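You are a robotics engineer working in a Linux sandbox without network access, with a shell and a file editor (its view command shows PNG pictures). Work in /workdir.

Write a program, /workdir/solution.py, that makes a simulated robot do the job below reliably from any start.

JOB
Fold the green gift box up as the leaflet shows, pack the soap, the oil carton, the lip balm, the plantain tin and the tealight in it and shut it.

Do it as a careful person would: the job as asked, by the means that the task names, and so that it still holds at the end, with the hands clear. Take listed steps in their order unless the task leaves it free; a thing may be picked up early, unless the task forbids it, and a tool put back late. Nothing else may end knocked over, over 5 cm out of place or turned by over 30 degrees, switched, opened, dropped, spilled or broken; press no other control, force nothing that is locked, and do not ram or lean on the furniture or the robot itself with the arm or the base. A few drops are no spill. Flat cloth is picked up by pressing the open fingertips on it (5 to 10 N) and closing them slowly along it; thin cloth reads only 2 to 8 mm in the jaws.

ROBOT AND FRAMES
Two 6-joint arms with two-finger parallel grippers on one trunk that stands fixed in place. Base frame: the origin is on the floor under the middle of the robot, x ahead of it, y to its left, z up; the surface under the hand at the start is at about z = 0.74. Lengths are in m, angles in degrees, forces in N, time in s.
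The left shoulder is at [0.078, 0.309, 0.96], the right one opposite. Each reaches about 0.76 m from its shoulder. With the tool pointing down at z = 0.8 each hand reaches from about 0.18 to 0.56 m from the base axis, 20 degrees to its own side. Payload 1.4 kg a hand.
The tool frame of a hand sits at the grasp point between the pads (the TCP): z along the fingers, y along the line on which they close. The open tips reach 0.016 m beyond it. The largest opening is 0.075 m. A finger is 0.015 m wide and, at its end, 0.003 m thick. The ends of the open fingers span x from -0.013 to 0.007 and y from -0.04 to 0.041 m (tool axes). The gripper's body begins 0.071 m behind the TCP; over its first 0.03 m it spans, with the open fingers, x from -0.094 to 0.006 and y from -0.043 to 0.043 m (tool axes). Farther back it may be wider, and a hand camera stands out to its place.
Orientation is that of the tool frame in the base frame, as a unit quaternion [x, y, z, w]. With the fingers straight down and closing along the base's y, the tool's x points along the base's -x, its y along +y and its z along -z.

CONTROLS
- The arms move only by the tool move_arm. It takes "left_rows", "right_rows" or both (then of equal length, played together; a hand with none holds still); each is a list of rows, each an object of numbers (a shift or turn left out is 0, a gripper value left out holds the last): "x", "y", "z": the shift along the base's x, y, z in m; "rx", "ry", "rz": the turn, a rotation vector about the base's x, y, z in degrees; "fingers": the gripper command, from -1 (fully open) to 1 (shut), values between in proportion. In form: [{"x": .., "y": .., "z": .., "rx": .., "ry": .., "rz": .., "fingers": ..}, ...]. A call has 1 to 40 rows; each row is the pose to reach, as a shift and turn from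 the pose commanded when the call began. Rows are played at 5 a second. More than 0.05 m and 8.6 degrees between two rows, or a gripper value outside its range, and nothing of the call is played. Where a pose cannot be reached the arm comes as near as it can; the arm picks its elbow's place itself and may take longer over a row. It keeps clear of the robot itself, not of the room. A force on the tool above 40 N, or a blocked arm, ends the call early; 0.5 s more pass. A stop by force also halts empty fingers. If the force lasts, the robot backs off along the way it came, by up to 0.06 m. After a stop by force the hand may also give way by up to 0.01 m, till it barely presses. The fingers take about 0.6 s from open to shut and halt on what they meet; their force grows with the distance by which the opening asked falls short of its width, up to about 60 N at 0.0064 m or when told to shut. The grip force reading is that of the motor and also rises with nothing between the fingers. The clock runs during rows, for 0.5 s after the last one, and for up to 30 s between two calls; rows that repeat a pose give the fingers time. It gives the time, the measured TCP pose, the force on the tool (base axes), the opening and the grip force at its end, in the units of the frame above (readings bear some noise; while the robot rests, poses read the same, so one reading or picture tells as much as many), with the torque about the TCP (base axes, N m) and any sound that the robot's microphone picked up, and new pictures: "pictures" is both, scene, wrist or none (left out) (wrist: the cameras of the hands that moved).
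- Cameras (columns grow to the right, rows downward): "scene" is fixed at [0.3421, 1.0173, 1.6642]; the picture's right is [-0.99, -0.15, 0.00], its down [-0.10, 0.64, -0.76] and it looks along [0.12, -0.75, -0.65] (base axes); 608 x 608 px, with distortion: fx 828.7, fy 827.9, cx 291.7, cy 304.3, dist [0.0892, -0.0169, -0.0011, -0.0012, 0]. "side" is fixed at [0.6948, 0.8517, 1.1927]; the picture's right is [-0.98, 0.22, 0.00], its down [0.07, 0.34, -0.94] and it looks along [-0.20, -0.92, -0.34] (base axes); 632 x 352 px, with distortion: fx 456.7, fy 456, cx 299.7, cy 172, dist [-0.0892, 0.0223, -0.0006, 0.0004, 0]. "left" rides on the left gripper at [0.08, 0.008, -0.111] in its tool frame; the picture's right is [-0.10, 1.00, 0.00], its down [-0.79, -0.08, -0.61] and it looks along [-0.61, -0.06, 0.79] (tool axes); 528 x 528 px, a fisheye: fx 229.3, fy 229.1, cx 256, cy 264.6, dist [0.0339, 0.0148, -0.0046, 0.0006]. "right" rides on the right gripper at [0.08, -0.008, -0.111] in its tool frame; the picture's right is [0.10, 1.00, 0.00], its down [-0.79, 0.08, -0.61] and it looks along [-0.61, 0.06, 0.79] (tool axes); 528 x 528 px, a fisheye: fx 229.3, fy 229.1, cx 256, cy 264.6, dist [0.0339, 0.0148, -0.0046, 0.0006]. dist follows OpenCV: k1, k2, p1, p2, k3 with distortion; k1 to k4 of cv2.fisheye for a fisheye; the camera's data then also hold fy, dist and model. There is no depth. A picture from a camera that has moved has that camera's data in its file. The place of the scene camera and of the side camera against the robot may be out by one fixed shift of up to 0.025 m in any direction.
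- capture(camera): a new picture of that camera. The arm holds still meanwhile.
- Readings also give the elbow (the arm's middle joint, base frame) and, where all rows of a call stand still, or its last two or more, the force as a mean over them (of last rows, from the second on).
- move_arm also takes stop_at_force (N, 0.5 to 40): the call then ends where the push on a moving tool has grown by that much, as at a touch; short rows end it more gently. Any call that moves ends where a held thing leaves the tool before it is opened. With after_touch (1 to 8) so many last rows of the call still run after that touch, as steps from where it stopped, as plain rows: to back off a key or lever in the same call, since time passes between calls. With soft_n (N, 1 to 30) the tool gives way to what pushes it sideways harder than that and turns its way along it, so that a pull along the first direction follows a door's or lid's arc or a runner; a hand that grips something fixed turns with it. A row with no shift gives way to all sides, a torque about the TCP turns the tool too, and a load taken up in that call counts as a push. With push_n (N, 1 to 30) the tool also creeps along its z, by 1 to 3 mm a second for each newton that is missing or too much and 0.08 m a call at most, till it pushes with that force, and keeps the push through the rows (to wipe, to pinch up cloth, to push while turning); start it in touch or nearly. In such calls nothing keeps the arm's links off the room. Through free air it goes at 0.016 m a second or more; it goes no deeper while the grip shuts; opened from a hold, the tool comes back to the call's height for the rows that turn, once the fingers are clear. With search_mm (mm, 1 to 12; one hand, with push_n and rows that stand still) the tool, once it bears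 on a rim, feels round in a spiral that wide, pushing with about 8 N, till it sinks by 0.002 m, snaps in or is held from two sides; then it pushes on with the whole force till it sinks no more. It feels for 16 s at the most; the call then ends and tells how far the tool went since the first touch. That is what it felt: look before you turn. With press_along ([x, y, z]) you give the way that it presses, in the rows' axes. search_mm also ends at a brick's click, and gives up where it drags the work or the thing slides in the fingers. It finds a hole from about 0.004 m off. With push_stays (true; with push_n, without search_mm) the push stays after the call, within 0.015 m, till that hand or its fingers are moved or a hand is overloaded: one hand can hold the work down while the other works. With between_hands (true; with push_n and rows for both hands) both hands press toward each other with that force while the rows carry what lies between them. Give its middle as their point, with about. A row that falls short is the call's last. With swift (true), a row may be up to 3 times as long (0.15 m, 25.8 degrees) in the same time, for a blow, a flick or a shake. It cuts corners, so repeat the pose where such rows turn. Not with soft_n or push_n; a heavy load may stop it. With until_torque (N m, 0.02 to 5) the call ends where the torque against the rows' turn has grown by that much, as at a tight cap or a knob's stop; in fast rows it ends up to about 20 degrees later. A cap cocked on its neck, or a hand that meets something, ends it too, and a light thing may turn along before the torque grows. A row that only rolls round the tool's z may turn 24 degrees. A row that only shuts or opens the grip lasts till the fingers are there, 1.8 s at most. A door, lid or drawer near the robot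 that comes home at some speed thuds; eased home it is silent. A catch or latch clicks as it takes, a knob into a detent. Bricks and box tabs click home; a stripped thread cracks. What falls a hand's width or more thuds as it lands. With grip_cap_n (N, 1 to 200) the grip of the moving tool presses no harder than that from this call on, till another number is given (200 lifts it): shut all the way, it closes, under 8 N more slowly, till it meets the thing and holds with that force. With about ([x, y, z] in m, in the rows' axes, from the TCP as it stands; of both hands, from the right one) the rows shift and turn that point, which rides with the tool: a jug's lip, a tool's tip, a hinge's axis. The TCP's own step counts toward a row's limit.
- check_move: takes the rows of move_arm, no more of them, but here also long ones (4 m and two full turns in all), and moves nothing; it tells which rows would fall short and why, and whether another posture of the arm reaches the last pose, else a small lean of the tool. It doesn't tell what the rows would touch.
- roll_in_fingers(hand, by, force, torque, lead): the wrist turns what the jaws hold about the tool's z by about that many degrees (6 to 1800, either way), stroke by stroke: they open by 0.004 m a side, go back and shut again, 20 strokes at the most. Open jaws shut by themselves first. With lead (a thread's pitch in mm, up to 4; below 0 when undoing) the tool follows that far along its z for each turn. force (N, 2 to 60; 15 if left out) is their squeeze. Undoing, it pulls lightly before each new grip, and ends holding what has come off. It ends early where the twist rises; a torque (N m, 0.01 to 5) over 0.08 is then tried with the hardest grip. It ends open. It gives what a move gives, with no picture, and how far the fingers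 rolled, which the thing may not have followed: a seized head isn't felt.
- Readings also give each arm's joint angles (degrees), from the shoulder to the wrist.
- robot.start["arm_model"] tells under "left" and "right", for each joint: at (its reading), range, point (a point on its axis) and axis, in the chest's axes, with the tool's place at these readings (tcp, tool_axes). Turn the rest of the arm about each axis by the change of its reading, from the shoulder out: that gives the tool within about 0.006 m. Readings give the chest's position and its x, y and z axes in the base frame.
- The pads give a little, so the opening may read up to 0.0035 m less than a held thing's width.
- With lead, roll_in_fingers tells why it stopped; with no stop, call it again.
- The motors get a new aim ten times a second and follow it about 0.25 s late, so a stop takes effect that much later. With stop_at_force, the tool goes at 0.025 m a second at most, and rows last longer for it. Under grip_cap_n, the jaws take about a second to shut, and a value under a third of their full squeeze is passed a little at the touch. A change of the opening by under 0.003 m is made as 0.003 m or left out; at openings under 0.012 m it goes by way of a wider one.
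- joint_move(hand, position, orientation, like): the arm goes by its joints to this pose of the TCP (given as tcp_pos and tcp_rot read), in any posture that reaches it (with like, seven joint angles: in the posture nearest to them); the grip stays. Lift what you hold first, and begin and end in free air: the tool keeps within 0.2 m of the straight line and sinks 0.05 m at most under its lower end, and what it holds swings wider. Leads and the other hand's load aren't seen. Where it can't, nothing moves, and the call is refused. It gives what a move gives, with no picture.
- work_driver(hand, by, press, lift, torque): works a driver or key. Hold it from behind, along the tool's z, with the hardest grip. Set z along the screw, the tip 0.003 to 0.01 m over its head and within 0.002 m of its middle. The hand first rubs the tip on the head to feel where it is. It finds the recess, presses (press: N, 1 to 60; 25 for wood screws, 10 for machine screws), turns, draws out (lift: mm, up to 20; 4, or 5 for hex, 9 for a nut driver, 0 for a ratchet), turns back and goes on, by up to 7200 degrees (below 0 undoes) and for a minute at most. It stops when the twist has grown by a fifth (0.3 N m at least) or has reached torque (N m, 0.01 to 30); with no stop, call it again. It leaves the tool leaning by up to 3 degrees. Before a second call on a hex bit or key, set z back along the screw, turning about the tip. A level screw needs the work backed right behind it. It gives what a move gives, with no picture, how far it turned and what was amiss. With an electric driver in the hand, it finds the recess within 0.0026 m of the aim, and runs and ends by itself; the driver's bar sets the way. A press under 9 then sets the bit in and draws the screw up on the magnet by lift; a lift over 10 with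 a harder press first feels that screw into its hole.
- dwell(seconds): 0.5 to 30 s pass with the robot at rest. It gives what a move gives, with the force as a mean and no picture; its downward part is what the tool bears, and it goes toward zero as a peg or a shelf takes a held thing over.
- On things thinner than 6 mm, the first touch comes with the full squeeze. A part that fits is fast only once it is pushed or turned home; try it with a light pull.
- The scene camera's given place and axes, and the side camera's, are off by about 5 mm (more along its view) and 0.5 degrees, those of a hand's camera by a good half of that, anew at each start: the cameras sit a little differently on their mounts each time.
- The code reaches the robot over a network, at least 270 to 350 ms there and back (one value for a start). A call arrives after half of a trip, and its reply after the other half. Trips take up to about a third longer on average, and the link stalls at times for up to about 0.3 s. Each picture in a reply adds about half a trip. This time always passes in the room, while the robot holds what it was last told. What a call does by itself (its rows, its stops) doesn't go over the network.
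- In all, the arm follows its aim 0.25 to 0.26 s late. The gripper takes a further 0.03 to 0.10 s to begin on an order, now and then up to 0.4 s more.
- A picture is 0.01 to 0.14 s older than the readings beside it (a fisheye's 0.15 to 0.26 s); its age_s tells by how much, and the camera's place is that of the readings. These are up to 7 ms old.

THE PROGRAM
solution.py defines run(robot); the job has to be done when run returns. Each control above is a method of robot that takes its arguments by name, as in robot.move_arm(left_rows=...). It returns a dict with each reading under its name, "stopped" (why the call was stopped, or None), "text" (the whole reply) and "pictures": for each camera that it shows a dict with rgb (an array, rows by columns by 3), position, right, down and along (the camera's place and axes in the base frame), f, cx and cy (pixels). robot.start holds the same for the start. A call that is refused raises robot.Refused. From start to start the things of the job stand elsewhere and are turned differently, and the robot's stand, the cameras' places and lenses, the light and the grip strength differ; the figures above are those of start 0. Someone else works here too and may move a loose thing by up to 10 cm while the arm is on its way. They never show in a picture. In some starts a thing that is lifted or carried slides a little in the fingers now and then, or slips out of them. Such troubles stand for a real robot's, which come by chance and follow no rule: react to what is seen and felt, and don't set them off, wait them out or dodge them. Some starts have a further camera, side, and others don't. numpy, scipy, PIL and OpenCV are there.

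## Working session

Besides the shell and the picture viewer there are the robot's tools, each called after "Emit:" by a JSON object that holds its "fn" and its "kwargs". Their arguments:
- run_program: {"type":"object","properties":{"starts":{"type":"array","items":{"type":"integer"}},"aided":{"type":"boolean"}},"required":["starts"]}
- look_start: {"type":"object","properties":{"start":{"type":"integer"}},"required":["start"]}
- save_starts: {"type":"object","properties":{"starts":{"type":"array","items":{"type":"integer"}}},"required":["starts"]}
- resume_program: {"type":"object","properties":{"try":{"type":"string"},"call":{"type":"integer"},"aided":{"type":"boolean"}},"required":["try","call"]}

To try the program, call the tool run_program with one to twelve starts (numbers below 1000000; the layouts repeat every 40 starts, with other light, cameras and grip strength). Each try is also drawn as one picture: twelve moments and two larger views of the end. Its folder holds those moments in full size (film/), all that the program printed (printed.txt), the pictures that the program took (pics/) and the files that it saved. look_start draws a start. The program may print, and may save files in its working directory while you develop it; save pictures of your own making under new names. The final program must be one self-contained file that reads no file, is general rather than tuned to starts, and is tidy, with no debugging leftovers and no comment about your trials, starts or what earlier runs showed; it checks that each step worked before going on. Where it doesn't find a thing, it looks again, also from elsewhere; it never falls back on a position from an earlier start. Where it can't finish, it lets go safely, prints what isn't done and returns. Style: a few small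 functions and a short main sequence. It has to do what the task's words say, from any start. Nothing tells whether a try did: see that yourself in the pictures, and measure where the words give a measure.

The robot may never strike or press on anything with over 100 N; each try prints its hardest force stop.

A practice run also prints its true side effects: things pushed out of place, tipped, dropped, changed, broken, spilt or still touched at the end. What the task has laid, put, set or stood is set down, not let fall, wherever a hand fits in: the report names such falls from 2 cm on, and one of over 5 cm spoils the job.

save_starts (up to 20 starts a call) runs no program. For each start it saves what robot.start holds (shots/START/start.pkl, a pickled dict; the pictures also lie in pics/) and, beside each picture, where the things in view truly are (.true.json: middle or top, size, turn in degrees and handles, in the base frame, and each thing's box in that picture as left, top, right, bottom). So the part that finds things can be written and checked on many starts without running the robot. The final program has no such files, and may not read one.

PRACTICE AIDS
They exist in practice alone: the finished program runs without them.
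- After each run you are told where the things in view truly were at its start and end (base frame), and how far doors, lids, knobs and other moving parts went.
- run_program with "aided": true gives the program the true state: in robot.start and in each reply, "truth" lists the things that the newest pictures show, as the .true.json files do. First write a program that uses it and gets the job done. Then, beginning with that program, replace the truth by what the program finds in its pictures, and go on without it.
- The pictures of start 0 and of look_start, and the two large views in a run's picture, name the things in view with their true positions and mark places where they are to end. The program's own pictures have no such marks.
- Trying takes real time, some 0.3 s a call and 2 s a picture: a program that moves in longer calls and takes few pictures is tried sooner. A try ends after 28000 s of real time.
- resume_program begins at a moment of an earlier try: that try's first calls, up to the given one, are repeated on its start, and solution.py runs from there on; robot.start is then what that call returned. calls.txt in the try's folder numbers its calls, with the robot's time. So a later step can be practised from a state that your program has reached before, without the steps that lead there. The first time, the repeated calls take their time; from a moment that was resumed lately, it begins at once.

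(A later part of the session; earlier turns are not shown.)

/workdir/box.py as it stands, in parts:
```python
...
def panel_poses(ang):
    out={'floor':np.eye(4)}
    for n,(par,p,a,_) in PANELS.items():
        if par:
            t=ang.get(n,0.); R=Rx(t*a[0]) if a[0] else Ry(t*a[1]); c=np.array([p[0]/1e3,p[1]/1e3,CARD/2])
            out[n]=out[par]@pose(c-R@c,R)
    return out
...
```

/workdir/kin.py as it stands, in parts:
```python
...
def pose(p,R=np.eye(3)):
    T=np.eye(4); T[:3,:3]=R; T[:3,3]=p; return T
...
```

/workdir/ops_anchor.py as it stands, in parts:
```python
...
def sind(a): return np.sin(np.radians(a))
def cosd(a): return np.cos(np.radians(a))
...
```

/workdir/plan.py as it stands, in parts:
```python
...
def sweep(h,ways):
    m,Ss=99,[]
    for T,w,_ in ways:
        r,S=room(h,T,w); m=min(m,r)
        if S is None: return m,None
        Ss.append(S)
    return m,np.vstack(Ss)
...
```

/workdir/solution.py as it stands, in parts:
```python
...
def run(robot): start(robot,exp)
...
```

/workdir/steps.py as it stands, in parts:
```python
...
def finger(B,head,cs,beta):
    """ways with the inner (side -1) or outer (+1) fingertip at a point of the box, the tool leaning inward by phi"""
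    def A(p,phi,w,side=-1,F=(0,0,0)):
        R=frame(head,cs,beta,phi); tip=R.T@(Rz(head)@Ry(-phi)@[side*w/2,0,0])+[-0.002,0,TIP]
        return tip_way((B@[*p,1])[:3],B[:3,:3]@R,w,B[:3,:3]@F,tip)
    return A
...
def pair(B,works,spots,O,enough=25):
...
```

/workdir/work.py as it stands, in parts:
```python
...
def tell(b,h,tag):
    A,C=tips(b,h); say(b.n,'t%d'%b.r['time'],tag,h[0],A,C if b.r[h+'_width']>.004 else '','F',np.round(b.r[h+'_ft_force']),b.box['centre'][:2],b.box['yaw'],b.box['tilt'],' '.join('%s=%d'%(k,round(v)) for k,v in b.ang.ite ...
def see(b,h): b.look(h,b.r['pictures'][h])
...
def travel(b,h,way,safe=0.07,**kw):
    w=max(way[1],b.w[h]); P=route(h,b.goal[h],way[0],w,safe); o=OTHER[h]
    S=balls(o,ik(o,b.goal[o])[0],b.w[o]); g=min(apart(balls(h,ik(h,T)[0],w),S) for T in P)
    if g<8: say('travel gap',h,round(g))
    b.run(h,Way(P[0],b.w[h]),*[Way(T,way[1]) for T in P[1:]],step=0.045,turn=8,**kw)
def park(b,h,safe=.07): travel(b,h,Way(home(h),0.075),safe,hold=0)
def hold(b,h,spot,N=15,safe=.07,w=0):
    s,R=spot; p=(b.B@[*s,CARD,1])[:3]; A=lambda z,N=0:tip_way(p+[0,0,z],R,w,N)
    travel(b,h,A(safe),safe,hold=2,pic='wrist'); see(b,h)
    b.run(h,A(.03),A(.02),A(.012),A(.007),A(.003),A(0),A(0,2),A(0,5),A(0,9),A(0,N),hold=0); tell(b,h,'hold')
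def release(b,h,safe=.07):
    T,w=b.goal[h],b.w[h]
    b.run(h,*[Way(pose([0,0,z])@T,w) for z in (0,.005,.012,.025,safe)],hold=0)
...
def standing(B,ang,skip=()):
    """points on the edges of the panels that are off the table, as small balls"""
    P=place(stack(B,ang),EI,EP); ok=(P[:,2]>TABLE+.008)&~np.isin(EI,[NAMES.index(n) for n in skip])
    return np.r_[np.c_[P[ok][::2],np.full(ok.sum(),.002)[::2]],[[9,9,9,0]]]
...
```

Emit:
{"fn": "resume_program", "kwargs": {"try": "036_start34", "call": 152, "aided": true}}

```text
start 34: the program ran to its end; ended at 563 s after 36 calls; force stops 0; side effects: gift box back is still touched; picture: runs/038_start34/film.png
truly, at the start (base frame, m): green gift box middle [0.405, 0.019, 0.741], turned 167.0 degrees; soap middle [0.338, 0.381, 0.75], turned -9.0 degrees; green gift box inside top [0.405, 0.017, 0.743], turned 167.0 degrees; oil carton middle [0.383, -0.374, 0.751], turned -83.0 degrees; lip balm middle [0.336, -0.292, 0.751], turned 177.0 degrees; plantain tin middle [0.372, 0.285, 0.749], turned -25.0 degrees; tealight middle [0.435, 0.294, 0.748], turned -90.0 degrees; green gift box right back ear middle [0.262, -0.04, 0.741], turned to 0.0 degrees (shut 90.0, open 0.0); green gift box right lid wing middle [0.251, -0.13, 0.741], turned to 0.0 degrees (shut 90.0, open 0.0); green gift box right front ear middle [0.304, 0.138, 0.741], turned to -0.0 degrees (shut 90.0, open 0.0); green gift box back wall middle [0.384, -0.07, 0.741], turned to -0.0 degrees (shut 90.0, open 0.0); green gift box right side middle [0.282, 0.048, 0.741], turned to 0.0 degrees (shut 90.0, open 0.0); green gift box lid middle [0.364, -0.154, 0.741], turned to 0.0 degrees (shut 90.0, open 0.0); green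 gift box wall top middle [0.433, 0.134, 0.741], turned to -0.0 degrees (shut 90.0, open 0.0); green gift box front wall middle [0.426, 0.107, 0.741], turned to -0.0 degrees (shut 90.0, open 0.0); green gift box inner wall middle [0.439, 0.161, 0.741], turned to 0.0 degrees (shut 90.0, open 0.0)
truly, at the end (base frame, m): green gift box middle [0.44, 0.06, 0.741], turned 169.0 degrees; soap middle [0.338, 0.381, 0.75], turned -9.0 degrees; green gift box inside top [0.439, 0.058, 0.743], turned 169.0 degrees; oil carton middle [0.383, -0.374, 0.751], turned -83.0 degrees; lip balm middle [0.337, -0.3, 0.751], turned 176.0 degrees; plantain tin middle [0.372, 0.285, 0.749], turned -25.0 degrees; tealight middle [0.435, 0.294, 0.748], turned -90.0 degrees; green gift box back wall middle [0.421, -0.03, 0.741], turned to -0.0 degrees (shut 90.0, open 0.0); green gift box left back ear middle [0.528, -0.051, 0.765], turned to -9.5 degrees (shut 90.0, open 0.0); green gift box front wall middle [0.458, 0.149, 0.742], turned to 0.4 degrees (shut 90.0, open 0.0); green gift box inner wall middle [0.468, 0.198, 0.757], turned to 37.3 degrees (shut 90.0, open 0.0); green gift box wall top middle [0.463, 0.176, 0.742], turned to 1.1 degrees (shut 90.0, open 0.0); green gift box lid middle [0.404, -0.114, 0.742], turned to 0.9 degrees (shut 90.0, open 0.0); green gift box left lid wing middle [0.499, -0.136, 0.761], turned to 90.3 degrees (shut 90.0, open 0.0); green gift box left side middle [0.542, 0.039, 0.766], turned to 83.7 degrees (shut 90.0, open 0.0); green gift box right front ear middle [0.352, 0.172, 0.765], turned to 1.4 degrees (shut 90.0, open 0.0)
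truly, parts that move: green gift box right back ear turns from 90 (shut) to 0 (open) degrees: 0 at the start, -0.5 to 0 on the way, -0.5 at the end; green gift box right lid wing turns from 90 (shut) to 0 (open) degrees: 0 at the start, 0 to 86.7 on the way, 86.7 at the end; green gift box right front ear turns from 90 (shut) to 0 (open) degrees: -0 at the start, -0.2 to 12.6 on the way, 1.4 at the end; green gift box back wall turns from 90 (shut) to 0 (open) degrees: -0 at the start, -0 to 2.7 on the way, -0 at the end; green gift box right side turns from 90 (shut) to 0 (open) degrees: 0 at the start, 0 to 106.6 on the way, 81.8 at the end; green gift box lid turns from 90 (shut) to 0 (open) degrees: 0 at the start, 0 to 1.1 on the way, 0.9 at the end; green gift box wall top turns from 90 (shut) to 0 (open) degrees: -0 at the start, -1.1 to 15.8 on the way, 1.1 at the end; green gift box front wall turns from 90 (shut) to 0 (open) degrees: -0 at the start, -0.4 to 2.5 on the way, 0.4 at the end
```

```bash
cd /workdir; cat runs/038*/log.txt | grep -v settle | cut -c1-330
```

```text
resumed /workdir/runs/036_start34/snaps.pkl 152
look right [ 0.9  0.5 -1.5  1.8  2.6  1. ] 182 324
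154 t503 hold r [ 44.4 -89.2   3.9]  F [ 2.  1. 20.] [0.439, 0.06] 169.0 0 wing-=87 side-=81 top=-1 inner=14 flap=86 wing+=90 bear+=-9 side+=84 fear+=-10
look left [ 0.2 -1.7  2.3 -1.9  0.   1.3] 118 369
17: 81.1 0.4 | 15: 82.5 1.6 | 12: 86.4 2.2 | 9: 89.6 2.9 | 5: 94.0 3.8 | 1: 98.0 4.7 | -2: 101.5 5.5 | -4: 103.7 6.8 | -7: 106.6 6.8 |
166 t526 rest l [-121.9  103.7   75.1]  F [ 1.  2. -3.] [0.439, 0.06] 169.0 0 wing-=87 fear-=1 side-=82 top=-1 inner=14 flap=86 wing+=90 bear+=-10 side+=84 fear+=-10
-10: 81.8 1.4 | -13: 81.8 1.4 | -16: 81.8 1.4 | -21: 81.8 1.6 | -22: 81.8 3.2 | -24: 81.8 5.3 | -26: 81.8 7.9 | -28: 81.8 10.1 | -30: 81.8 12.6 |
177 t543 rest l [-73.5 112.3  87.7] [-122.2  112.    76.1] F [-0.  2. -4.] [0.44, 0.06] 169.0 0 wing-=87 fear-=1 side-=82 top=-1 inner=14 flap=86 wing+=90 bear+=-10 side+=84 fear+=-10
look left [-0.4 -2.2  2.8 -1.5  0.6  0.3] 187 352
[ -1.7 170.2   6.7] [0.1, -1.0, 13.6]
[ -1.2 166.8   6.8] [0.1, -1.0, 13.6]
[ -1.5 165.6   9.5] [0.1, 0.2, 15.3]
[ -2.1 162.5  20.2] [1.6, 3.7, 21.9]
[ -2.1 156.2  30.9] [2.3, 8.2, 30.3]
[ -2.6 146.9  46.9] [2.4, 12.5, 38.4]
[ -3. 136.  55.] [2.4, 15.1, 52.5]
[ -2.4 122.1  61.3] [2.5, 15.8, 72.0]
[-2.1 78.1 78.8] [0.4, 1.1, 37.3]
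```

```bash
cd /workdir; cat >> steps.py <<'E'
def pinch(B,panel,point,head,cs):
    """ways that keep the fingertips at a point of a panel; the tool points along head in the flat blank, turned by tau"""
    def A(ang,w,tau=0,back=0,ask=None):
        R=Rz(head+tau)@np.array([[0,0,1],[-cs,0,0],[0,-cs,0]])
        T=B@panel_poses(ang)[panel]@pose(np.array([*point,CARD/2])-R@[-0.002,0,TIP+back],R)
        return T,w,np.zeros(6)
    return A
def ear_ways(B,name,cs,ta,tb,e0=0):
    g,s=(1 if name[-1]=='+' else -1),(1 if name[0]=='f' else -1); A=pinch(B,name,(g*.131,s*.095),90+90*g,cs)
    at=lambda e,w=0,back=0,th=86:A({name:e,'side'+name[-1]:th},w,ta*cosd(e)+tb*sind(e),back)
    return [at(e0,.035,.045),at(e0,.035),at(e0,.01),at(e0)],[at(e,th=np.interp(e,[20,90],[84,88])) for e in np.linspace(e0,158,14)],[at(150,.012),at(150,.012,.05)]
def ear_plan(B,ang,name):
    s=1 if name[0]=='f' else -1; works=[]
    for h,cs,ta,tb in itertools.product(HANDS,(1,-1),(-30,-15,0,15,30),(-30,-15,0,15,30)):
        W=ear_ways(B,name,cs,ta,tb); works.append((h,[W[0][0],*W[1][::3],W[1][-1],W[2][-1]],np.hypot(ta,tb)*.2,(cs,ta,tb)))
    return pair(B,works,[(u,-s*v) for u in (-.05,0,.05) for v in (.045,.09)],standing(B,ang))
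def ear(b,name):
    _,h,label,spot,m=ear_plan(b.B,b.ang,name); say('plan',name,h,label,spot[0],m); o=OTHER[h]
    hold(b,o,spot,14,safe=.08)
    travel(b,h,ear_ways(b.B,name,*label)[0][0],.075,hold=2,pic='wrist'); see(b,h); grab,turn,up=ear_ways(b.B.copy(),name,*label,b.ang[name])
    b.run(h,*grab[1:],step=.012,hold=2,grip_cap_n=15); tell(b,h,name+' w%.1f'%(b.r[h+'_width']*1e3))
    b.run(h,*turn[:5],turn=8,hold=0); tell(b,h,' turn')
    b.run(h,*turn[5:],turn=8,hold=7); tell(b,h,' turn'); b.run(h,*up,step=.012,hold=0,grip_cap_n=200); tell(b,h,' rest')
    park(b,h,.08); release(b,o,.08); park(b,o,.08)
def raise_ways(B,cs,tau,u):
    A=pinch(B,'inner',(u,.152),-90,cs); at=lambda f,i,w=0,back=0:A({'front':f,'inner':i},w,tau,back)
    return [at(0,45,.05,.07),at(0,45,.05),at(0,45,.015),at(0,45)],[at(f,i) for f,i in ((0,45),(15,38),(30,32),(45,28),(60,25),(75,23),(92,20))],[at(80,20,.02),at(70,20,.05),at(70,20,.05,.04)]
def roll_ways(B,cs,beta,u=0):
    A=finger(B,90,cs,beta); at=lambda v,z,phi,w=0,F=(0,0,0):A((u,v/1e3,z/1e3),phi,w/1e3,-1,F)
    return ([at(150,110,-30),at(140,48,-35)],[at(125,55,-35),at(105,68,-28),at(80,78,-18),at(60,80,-8,20)],
            [at(42,72,0,40),at(33,53,0,45)],[at(35,40,0,36),at(43,28,0,27)],[at(52,21,0,18),at(58,19,0,8),at(59,19,0,0)],[at(48,22,0,30),at(48,75,0,30)])
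def front_plans(B,ang):
    works=[(h,[W[0][0],W[0][1],W[1][3],W[1][-1],W[2][-1]],abs(tau)*.2+abs(u)*100,(cs,tau,u)) for h,cs,tau,u in itertools.product(HANDS,(1,-1),range(-40,41,10),(-.04,0,.04)) for W in [raise_ways(B,cs,tau,u)]]
    spots=[(u,v) for u in (-.05,0,.05) for v in (-.03,-.05)]; one=pair(B,works,spots,standing(B,ang))
    works=[(h,[*W[0],W[1][1],W[1][-1],W[2][-1],W[4][-1]],abs(beta)*.2+abs(u)*100,(cs,beta,u)) for h,cs,beta,u in itertools.product(HANDS,(1,-1),range(-40,41,10),(-.03,0,.03)) if beta*cs>-25 for W in [roll_ways(B,cs,beta,u)]]
    return one,pair(B,works,[(u,v) for u in (-.05,0,.05) for v in (-.05,-.09)],standing(B,ang))
def front_up(b):
    _,h,label,spot,m=front_plans(b.B,b.ang)[0]; say('plan front',h,label,spot[0],m); o=OTHER[h]
    hold(b,o,spot,16,safe=.08)
    travel(b,h,raise_ways(b.B,*label)[0][0],.06,hold=2,pic='wrist'); see(b,h); grab,turn,up=raise_ways(b.B.copy(),*label)
    b.run(h,*grab[1:],step=.012,hold=2,grip_cap_n=15); tell(b,h,'pinch w%.1f'%(b.r[h+'_width']*1e3))
    b.run(h,*turn[:4],step=.012,hold=0); tell(b,h,' turn')
    b.run(h,*turn[4:],step=.012,hold=7,pic='scene'); tell(b,h,' turn'); b.run(h,*up,step=.012,hold=0,grip_cap_n=200); tell(b,h,' rest')
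    park(b,h,.12); release(b,o,.08); park(b,o,.08)
def front_roll(b):
    _,h,label,spot,m=front_plans(b.B,b.ang)[1]; say('plan roll',h,label,spot[0],m); o=OTHER[h]
    hold(b,o,spot,18,safe=.08)
    travel(b,h,roll_ways(b.B,*label)[0][0],.11,hold=2,pic='wrist'); see(b,h); W=roll_ways(b.B.copy(),*label)
    b.run(h,*W[0][1:],step=.012,hold=0)
    for w in W[1:]: b.run(h,*w,step=.012,hold=2,grip_cap_n=30,pic='scene'); tell(b,h,'roll w%.1f g%.1f'%(b.r[h+'_width']*1e3,b.r[h+'_gripper_force']))
    park(b,h,.08); release(b,o,.08); park(b,o,.08)
E
cat > /tmp/fe.py <<'E'
import sys,time; sys.path.insert(0,'/workdir')
from steps import *
ang={'side-':80,'side+':80,'wing-':87,'wing+':87,'flap':87}
for x,y,p in ((.44,.06,-11),(.40,0,0),(.43,0,0),(.46,0,0),(.37,0,0),(.42,0,-15),(.42,0,15),(.42,.05,0),(.42,-.05,0)):
    B=pose([x,y,.74],Rz(p)); t=time.time(); R=[ear_plan(B,ang,n) for n in ('bear-','bear+','fear-','fear+')]+list(front_plans(B,ang))
    print(x,y,p,*[('%s%s%s'%(r[1][0],r[2],r[4])).replace(' ','') if len(r)>1 else '--' for r in R],'%.0fs'%(time.time()-t))
E
python3 /tmp/fe.py
```

```text
0.44 0.06 -11 l(-1,-15,-30)(52,8,4) -- l(1,0,0)(46,47,25) -- l(1,10,0)(30,44,30) l(-1,0,0)(32,43,38) 7s
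0.4 0 0 r(-1,30,0)(13,64,28) -- l(1,-30,0)(13,58,28) -- l(1,10,0)(29,30,36) l(-1,0,0)(64,46,33) 9s
0.43 0 0 r(-1,30,0)(18,63,28) -- l(1,-30,0)(18,58,28) -- l(1,20,0)(27,24,38) l(-1,0,0)(53,46,32) 9s
0.46 0 0 r(-1,30,0)(21,62,27) -- l(1,-30,0)(21,59,27) -- l(1,20,0)(27,24,37) l(-1,0,0)(38,46,32) 7s
0.37 0 0 r(-1,30,15)(7,32,17) r(-1,0,0)(26,45,30) l(1,-30,-15)(7,32,17) l(1,0,0)(26,45,30) l(1,10,0)(30,28,35) l(-1,0,0)(73,45,33) 8s
0.42 0 -15 l(-1,-15,-30)(36,8,4) r(-1,-15,0)(31,49,50) l(1,0,0)(34,29,36) -- l(1,10,0)(30,44,30) l(-1,0,0)(37,43,38) 7s
0.42 0 15 r(-1,0,0)(34,47,36) -- r(1,15,30)(36,8,4) l(1,15,0)(31,49,50) l(1,20,0)(27,33,32) l(-1,0,0)(64,49,35) 8s
0.42 0.05 0 l(-1,-15,-30)(20,11,-4) -- l(1,-15,0)(24,33,39) l(1,15,30)(3,45,8) l(1,10,0)(30,33,35) l(-1,0,0)(66,45,33) 7s
0.42 -0.05 0 r(-1,15,0)(24,33,39) r(-1,-15,-30)(3,45,8) r(1,15,30)(20,11,-4) -- l(1,20,0)(27,33,27) l(-1,0,0)(42,47,32) 7s
```

```bash
cd /workdir; cat >> steps.py <<'E'
def ear_ways(B,name,cs,ta,tb,e0=0,top=105):
    g,s=(1 if name[-1]=='+' else -1),(1 if name[0]=='f' else -1); A=pinch(B,name,(g*.131,s*.095),90+90*g,cs)
    at=lambda e,w=0,back=0,th=86:A({name:e,'side'+name[-1]:th},w,ta*cosd(e)+tb*sind(e),back)
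    return [at(e0,.035,.045),at(e0,.035),at(e0,.01),at(e0)],[at(e,th=np.interp(e,[20,90],[84,88])) for e in np.linspace(e0,top,10)],[at(top-15,.016),at(top-20,.016,.04)]
def nip_ways(B,name,cs,beta,phi,z=.03,r=.034):
    g,s=(1 if name[-1]=='+' else -1),(1 if name[0]=='f' else -1); A=finger(B,90-90*g,cs,beta)
    at=lambda x,y,z,w:A((g*(.1015+x),s*(.0632+y),z),phi,w)
    ways=[at(-.03,.045,.075,.05),at(-.03,.045,z,.05)]+[at(-r*sind(e),r*cosd(e),z,.016+r*sind(e)) for e in (60,80,100,115)]
    return ways+[at(-.024,-.022,z,.03),at(-.014,-.026,z,.016),at(-.012,-.026,z,.014)],[at(-.03,-.026,z+.005,.045),at(-.035,-.026,.075,.05)]
def ear_plan(B,ang,name):
    s=1 if name[0]=='f' else -1; works=[]; O=standing(B,ang); spots=[(u,-s*v) for u in (-.05,0,.05) for v in (.045,.09)]
    for h in HANDS:
        nips=[(min(sweep(h,[W[k] for k in (0,1,4,8)])[0],25)-abs(beta)*.15-abs(phi)*.5,(cs,beta,phi),[W[k] for k in (0,8)]) for cs,beta,phi in itertools.product((1,-1),range(-40,41,10),(-10,0,10,20)) if beta*cs>-25 for W in [nip_ways(B,name,cs,beta,phi)[0]]]
        m,nip,N=max(nips,key=lambda x:x[0])
        for cs,ta,tb in itertools.product((1,-1),(-30,-15,0,15,30),(-30,-15,0,15,30)):
            W=ear_ways(B,name,cs,ta,tb); works.append((h,[W[0][0],*W[1][::3],W[2][-1],*N],np.hypot(ta,tb)*.2+(25-m)*.5,((cs,ta,tb),nip)))
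    return pair(B,works,spots,O)
def ear(b,name):
    _,h,(label,nip),spot,m=ear_plan(b.B,b.ang,name); say('plan',name,h,label,nip,spot[0],m); o=OTHER[h]
    hold(b,o,spot,14,safe=.08)
    travel(b,h,ear_ways(b.B,name,*label)[0][0],.075,hold=2,pic='wrist'); see(b,h); grab,turn,up=ear_ways(b.B.copy(),name,*label,b.ang[name])
    b.run(h,*grab[1:],step=.012,hold=2,grip_cap_n=15); tell(b,h,name+' w%.1f'%(b.r[h+'_width']*1e3))
    b.run(h,*turn[:4],turn=8,hold=0); tell(b,h,' turn')
    b.run(h,*turn[4:],turn=8,hold=2); tell(b,h,' turn'); b.run(h,*up,step=.012,hold=0,grip_cap_n=200); tell(b,h,' rest')
    travel(b,h,nip_ways(b.B,name,*nip)[0][0],.07,hold=2,pic='wrist'); see(b,h); W,up=nip_ways(b.B.copy(),name,*nip)
    b.run(h,*W[1:5],step=.01,hold=0,grip_cap_n=20); tell(b,h,' push')
    b.run(h,*W[5:],step=.01,hold=8); tell(b,h,' nip'); b.run(h,*up,step=.012,hold=0,grip_cap_n=200); tell(b,h,' rest')
    park(b,h,.08); release(b,o,.08); park(b,o,.08)
E
sed -i 's/+list(front_plans(B,ang))//' /tmp/fe.py; python3 /tmp/fe.py
```

```text
0.44 0.06 -11 l((-1,0,0),(1,0,0))(58,3,-21) r((-1,-30,-30),(1,30,0))(46,51,40) l((1,0,0),(1,0,0))(46,34,34) -- 9s
0.4 0 0 r((-1,30,0),(-1,0,0))(13,32,28) r((-1,-15,-15),(1,10,0))(40,46,35) l((1,-30,0),(1,0,0))(13,32,28) l((1,15,15),(-1,-10,0))(40,46,35) 10s
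0.43 0 0 r((-1,30,0),(-1,0,0))(18,32,27) r((-1,-30,-30),(1,20,0))(38,46,25) l((1,-30,0),(1,0,0))(18,32,27) l((1,30,30),(-1,-20,0))(38,46,25) 10s
0.46 0 0 r((-1,30,0),(-1,0,0))(21,32,27) -- l((1,-30,0),(1,0,0))(21,32,27) -- 9s
0.37 0 0 r((-1,30,0),(-1,0,0))(7,32,8) r((-1,0,0),(1,0,0))(25,45,39) l((1,-30,0),(1,0,0))(7,32,8) l((1,0,0),(-1,0,0))(25,45,39) 9s
0.42 0 -15 l((-1,0,0),(1,0,0))(46,3,-42) r((-1,-15,-15),(1,10,0))(59,49,40) l((1,0,0),(1,0,0))(34,34,33) -- 8s
0.42 0 15 r((-1,0,0),(-1,0,0))(34,34,33) -- r((1,0,0),(-1,0,0))(46,3,-42) l((1,15,15),(-1,-10,0))(59,49,40) 8s
0.42 0.05 0 l((-1,0,0),(1,0,0))(45,4,-17) r((-1,-30,-30),(1,30,0))(37,47,28) l((1,-15,0),(1,0,0))(24,33,30) l((1,15,15),(-1,-10,0))(34,45,35) 8s
0.42 -0.05 0 r((-1,15,0),(-1,0,0))(24,33,30) r((-1,-15,-15),(1,10,0))(34,45,35) r((1,0,0),(-1,0,0))(45,4,-17) l((1,30,30),(-1,-30,0))(37,47,28) 6s
```

```bash
cd /workdir; ls; wc -l *.py; cat lib.py
```

```text
__pycache__
box.py
brief.py
cam.py
coll.py
finger.py
fit0.py
kin.py
last.sh
lib.py
mock.py
mont.py
ops.py
ops_anchor.py
pics
plan.py
runs
shots
solution.py
start0
steps.py
v
work.py
   98 box.py
   16 brief.py
   47 cam.py
   30 coll.py
   24 finger.py
   48 fit0.py
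   42 kin.py
  159 lib.py
   25 mock.py
   11 mont.py
   57 ops.py
   57 ops_anchor.py
   73 plan.py
   16 solution.py
  190 steps.py
  102 work.py
  995 total
import numpy as np, pickle, time, re
from scipy.spatial.transform import Rotation as Rot
from kin import *
np.set_printoptions(precision=4,suppress=True,linewidth=200)
HANDS=('left','right')
def rv(R): return Rot.from_matrix(R).as_rotvec(degrees=True)
def rm(v): return Rot.from_rotvec(v,degrees=True).as_matrix()
def read(r,h): return pose(r[h+'_tcp_pos'],Rot.from_quat(r[h+'_tcp_rot']).as_matrix())
def lerp(A,B,s): return pose(A[:3,3]+s*(B[:3,3]-A[:3,3]),rm(s*rv(B[:3,:3]@A[:3,:3].T))@A[:3,:3])
def dist(A,B): return np.linalg.norm(A[:3,3]-B[:3,3]),np.linalg.norm(rv(A[:3,:3]@B[:3,:3].T))
class Bot:
    def __init__(s,robot):
        s.robot=robot; s.r=robot.start; s.cmd={h:read(s.r,h) for h in HANDS}; s.log=[]; s.n=0; s.parts={}
    def dense(s,h,ways,step,turn):
        out=[]; A=s.cmd[h]
        for B in ways:
            d,a=dist(A,B); n=int(max(d/step,a/turn))+1
            out+=[lerp(A,B,k/n) for k in range(1,n+1)]; A=B
        return out
    def play(s,paths,f=None,pic='none',**kw):
        n=max(len(p) for p in paths.values()); f=f or {}
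        paths={h:(p+[p[-1]]*n)[:n] for h,p in paths.items()}
        f={h:(list(g)+[g[-1]]*n)[:n] if np.ndim(g) else [g]*n for h,g in f.items()}
        k=0
        while k<n:
            args={}
            for h,p in paths.items():
                p=p[k:k+40]; C=s.cmd[h]
                args[h+'_rows']=[dict(zip(['x','y','z','rx','ry','rz'],map(float,np.r_[T[:3,3]-C[:3,3],rv(T[:3,:3]@C[:3,:3].T)]))) for T in p]
                if h in f:
                    for r,v in zip(args[h+'_rows'],f[h][k:]): r['fingers']=float(v)
                s.cmd[h]=p[-1]
            s.note(s.robot.move_arm(**args,pictures=pic if k+40>=n else 'none',**kw))
            extra=[l for l in s.r['text'].split('\n') if not l.startswith(('left_','right_','chest','time','left joints allow','right joints allow','stops so far'))]
            if extra and not s.r['stopped']: say('NOTE',s.n,extra)
            if s.r['stopped'] and 'held thing' in s.r['stopped']:
                say('STOP',s.n,s.r['stopped'][:30]); m=re.search(r'row (\d+)',s.r['stopped']); k=max(0,min(n-1,k+(int(m.group(1))-2 if m else 39)))
                for h in paths:
                    s.cmd[h]=read(s.r,h); paths[h][k:k]=[lerp(s.cmd[h],paths[h][k],t) for t in (.15,.35,.55,.8)]
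                    if h in f: f[h][k:k]=[f[h][k]]*4
                n+=4; continue
            if s.r['stopped'] or 'out of reach' in s.r['text']:
                say('STOP',s.n,s.r['stopped']); raise Exception('stop')
            k+=40
        return s.r
    def note(s,r):
        s.r={**s.r,**r}; r=s.r; s.n+=1
        for t in r.get('truth',[]): s.parts[t['name'].replace('green gift box','').strip() or 'box']=t
        s.log.append(dict(r,n=s.n,cmd={h:c.copy() for h,c in s.cmd.items()},pictures={k:{a:b for a,b in v.items() if a!='rgb'} for k,v in r['pictures'].items()}))
    def go(s,h,*ways,f=None,pic='none',step=0.035,turn=7,hold=1,**kw):
        p=s.dense(h,ways,step,turn)
        return s.play({h:p+[p[-1]]*hold},None if f is None else {h:f},pic,**kw)
    def cap(s,c):
        r=s.robot.capture(camera=c); s.note(r); return r['pictures'][c]
    def save(s): pickle.dump(s.log,open('log.pkl','wb'))
from box import *
import cam
BAND=np.array([0.45,1.3,0.9,0.65,0.55,0.7])
TIP=0.016
_log=[]
def say(*a):
    open('log.txt','a').write(' '.join(str(x) for x in a)+'\n')
class Arm(Bot):
    def __init__(s,robot):
        super().__init__(robot)
        s.delta={h:np.zeros(6) for h in HANDS}; s.ff={h:np.zeros(6) for h in HANDS}; s.goal={h:s.cmd[h] for h in HANDS}
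        s.mount={h:np.zeros(3) for h in HANDS}; s.ang={}; s.B=np.eye(4); s.truth(s.r)
    def truth(s,r):
        pts=[]
        for t in r.get('truth',[]):
            n=t['name'].replace('green gift box','').strip()
            if n in TRUE and 'now' in t: s.ang[TRUE[n]]=t['now']
            if n=='': s.box=t; s.B=pose([*t['centre'][:2],TABLE],Rz(t['yaw']-180))
    def note(s,r): super().note(r); s.truth(r)
    def q(s,h): return ik(h,read(s.r,h))[0]
    def now(s,h): return fk(h,s.q(h)+s.delta[h])
    def look(s,h,c=None):
        c=c or s.cap(h); Tr=read(s.r,h); M=np.linalg.inv(Tr)@camT(c)@s.mount[h]; q=s.q(h)
        f=lambda x:stack(np.linalg.inv(fk(h,q+x)@M)@s.B,s.ang)
        first=not s.delta[h].any()
        x,cov,n,m=fit([(c,f)],s.delta[h],np.eye(6)*(9 if first else .5),(25,20,12,7,4,3,2) if first else (10,6,4,3,2))
        s.delta[h]=x; say('look',h,x.round(1),n,m); cv2.imwrite(f'look{s.n:03d}_{h}.png',draw(c,f(x)))
    def plan(s,h,ways,step=0.03,turn=6,comp=1):
        out=[]; A=s.goal[h]; qp=ik(h,A)[0]; worst=99
        for Bn in ways:
            d,a=dist(A,Bn); n=int(max(d/step,a/turn))+1
            for k in range(1,n+1):
                q,m=ik(h,lerp(A,Bn,k/n)); worst=min(worst,m); dq=q-qp; qp=q
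                s.ff[h]=np.clip(s.ff[h]+dq*6,-BAND,BAND)*comp
                out.append(fk(h,q-s.delta[h]+s.ff[h]))
            A=Bn
        if worst<3: say('margin',h,worst)
        s.goal[h]=A
        return s.dense(h,out,0.048,8.3)
    def move(s,h,*ways,f=None,pic='none',step=0.03,turn=6,hold=1,**kw):
        p=s.plan(h,ways,step,turn)
        s.play({h:p+[p[-1]]*hold},None if f is None else {h:f},pic,**kw)
        if pic=='wrist': s.look(h,s.r['pictures'][h])
    def settle(s,h,n=3,tol=0.0012):
        for _ in range(n):
            e=ik(h,s.goal[h])[0]-s.delta[h]-s.q(h); err=(s.now(h)@[0,0,TIP,1]-s.goal[h]@[0,0,TIP,1])[:3]
            qc=ik(h,s.cmd[h])[0]; say(' settle',h,(err*1e3).round(1))
            if np.linalg.norm(err)<tol: break
            lead=qc-s.q(h); new=np.where(abs(e)>0.08,e+np.sign(e)*np.maximum(BAND*.9,lead*np.sign(e)),lead)
            s.ff[h]=np.clip(new-e,-BAND,BAND); s.go(h,fk(h,s.q(h)+new),hold=1)
    def at(s,p,R,tip=(0,0,TIP)):
        return s.B@pose(np.array(p)-R@tip,R)
    def tip(s,h,tip=(0,0,TIP)): return ((np.linalg.inv(s.B)@s.now(h)@[*tip,1])[:3]*1e3).round(1)
    def tell(s,h,tag='',tip=(0,0,TIP)):
        say(s.n,tag,h[0],'tip',s.tip(h,tip),'F',np.round(s.r[h+'_ft_force'],1),'w',s.r[h+'_width'],'box',s.box['centre'],s.box['yaw'],s.box['tilt'],{k:v for k,v in s.ang.items() if abs(v)>0.5})
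K=np.radians([80,80,80,30,10,10.])
FLEX=np.zeros(6)
def Way(T,w,N=0,tip=(0,0,TIP)):
    F=np.array([0,0,-N]) if np.ndim(N)==0 else np.array(N,float)
    return T,w,np.r_[F,np.cross(T[:3,:3]@tip,F)]
def run_ways(s,h,*ways,pic='none',step=0.03,turn=6,hold=1,comp=1,**kw):
    A,wa,La=s.goal[h],s.w[h],s.load[h]; rows=[];fs=[]; worst=99; C=s.cmd[h]
    aim=lambda q,L:q-s.delta[h]+(jac(h,q).T@L)*(1/K+FLEX)
    qp=ik(h,A)[0]
    for Bn,wb,Lb in ways:
        d,a=dist(A,Bn); n=int(max(d/step,a/turn,np.linalg.norm((Lb-La)[:3])/4,abs(wb-wa)/0.03))+1
        for k in range(1,n+1):
            t=k/n; q,m=ik(h,lerp(A,Bn,t)); worst=min(worst,m)
            s.ff[h]=np.clip(s.ff[h]+(q-qp)*6,-BAND,BAND)*comp; qp=q
            T=fk(h,aim(q,La+t*(Lb-La))+s.ff[h]); d,a=dist(C,T); m=int(max(d/0.048,a/8.3))+1
            rows+=[lerp(C,T,j/m) for j in range(1,m+1)]; fs+=[np.clip(1-(wa+t*(wb-wa))/0.0375,-1,1)]*m; C=T
        A,wa,La=Bn,wb,Lb
    if worst<3: say('margin',h,worst)
    s.goal[h],s.w[h],s.load[h]=A,wa,La
    s.play({h:rows+[rows[-1]]*hold},{h:fs},pic,**kw)
Arm.run=run_ways
def true_cam(s,h,c):
    Tr=read(s.r,h); M=np.linalg.inv(Tr)@camT(c)@s.mount[h]; T0=s.now(h)
    g=lambda x:T0@pose(x[:3]*1e-3,rm(x[3:]))
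    x,cov,n,m=fit([(c,lambda x:stack(np.linalg.inv(g(x)@M)@s.B,s.ang))],np.zeros(6),np.diag([100,100,100,4,4,4.]),(14,10,6,4,3,2))
    return g(x),n
Arm.true_cam=true_cam
import copy, glob
KEEP=('w','load','cmd','delta','ff','goal','mount','ang','B','n','box')
def _snap(fn):
    def g(s,*a,**k):
        out=fn(s,*a,**k); s.snaps[s.n]=(s.r['time'],s.r['left_tcp_pos'],s.r['right_tcp_pos'],copy.deepcopy({k:getattr(s,k) for k in KEEP})); return out
    return g
for _n in ('run','move','settle','look','cap','go'): setattr(Arm,_n,_snap(getattr(Arm,_n)))
def start(robot,exp):
    b=Arm(robot); b.snaps={}; b.w={h:0.075 for h in HANDS}; b.load={h:np.zeros(6) for h in HANDS}; 
    if robot.start['time']==0:
        import finger
        for h in HANDS:
            c=robot.start['pictures'][h]; M=np.linalg.inv(read(robot.start,h))@camT(c); b.mount[h]=np.linalg.inv(M)@finger.mount(c,M,robot.start[h+'_width'])[0]
    if robot.start['time']>0:
        for f in sorted(glob.glob('/workdir/runs/*/snaps.pkl'))[::-1]:
            S=pickle.load(open(f,'rb')); hit=[v for v in S.values() if v[0]==robot.start['time'] and np.allclose(v[1],robot.start['left_tcp_pos'],atol=3e-4) and np.allclose(v[2],robot.start['right_tcp_pos'],atol=3e-4)]
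            if hit: b.__dict__.update(hit[-1][3]); say('resumed',f,b.n); break
        else: raise Exception('no snapshot')
    try: exp(b)
    except Exception:
        import traceback; say(traceback.format_exc()[-500:])
    finally: b.save(); pickle.dump(b.snaps,open('snaps.pkl','wb'))
```

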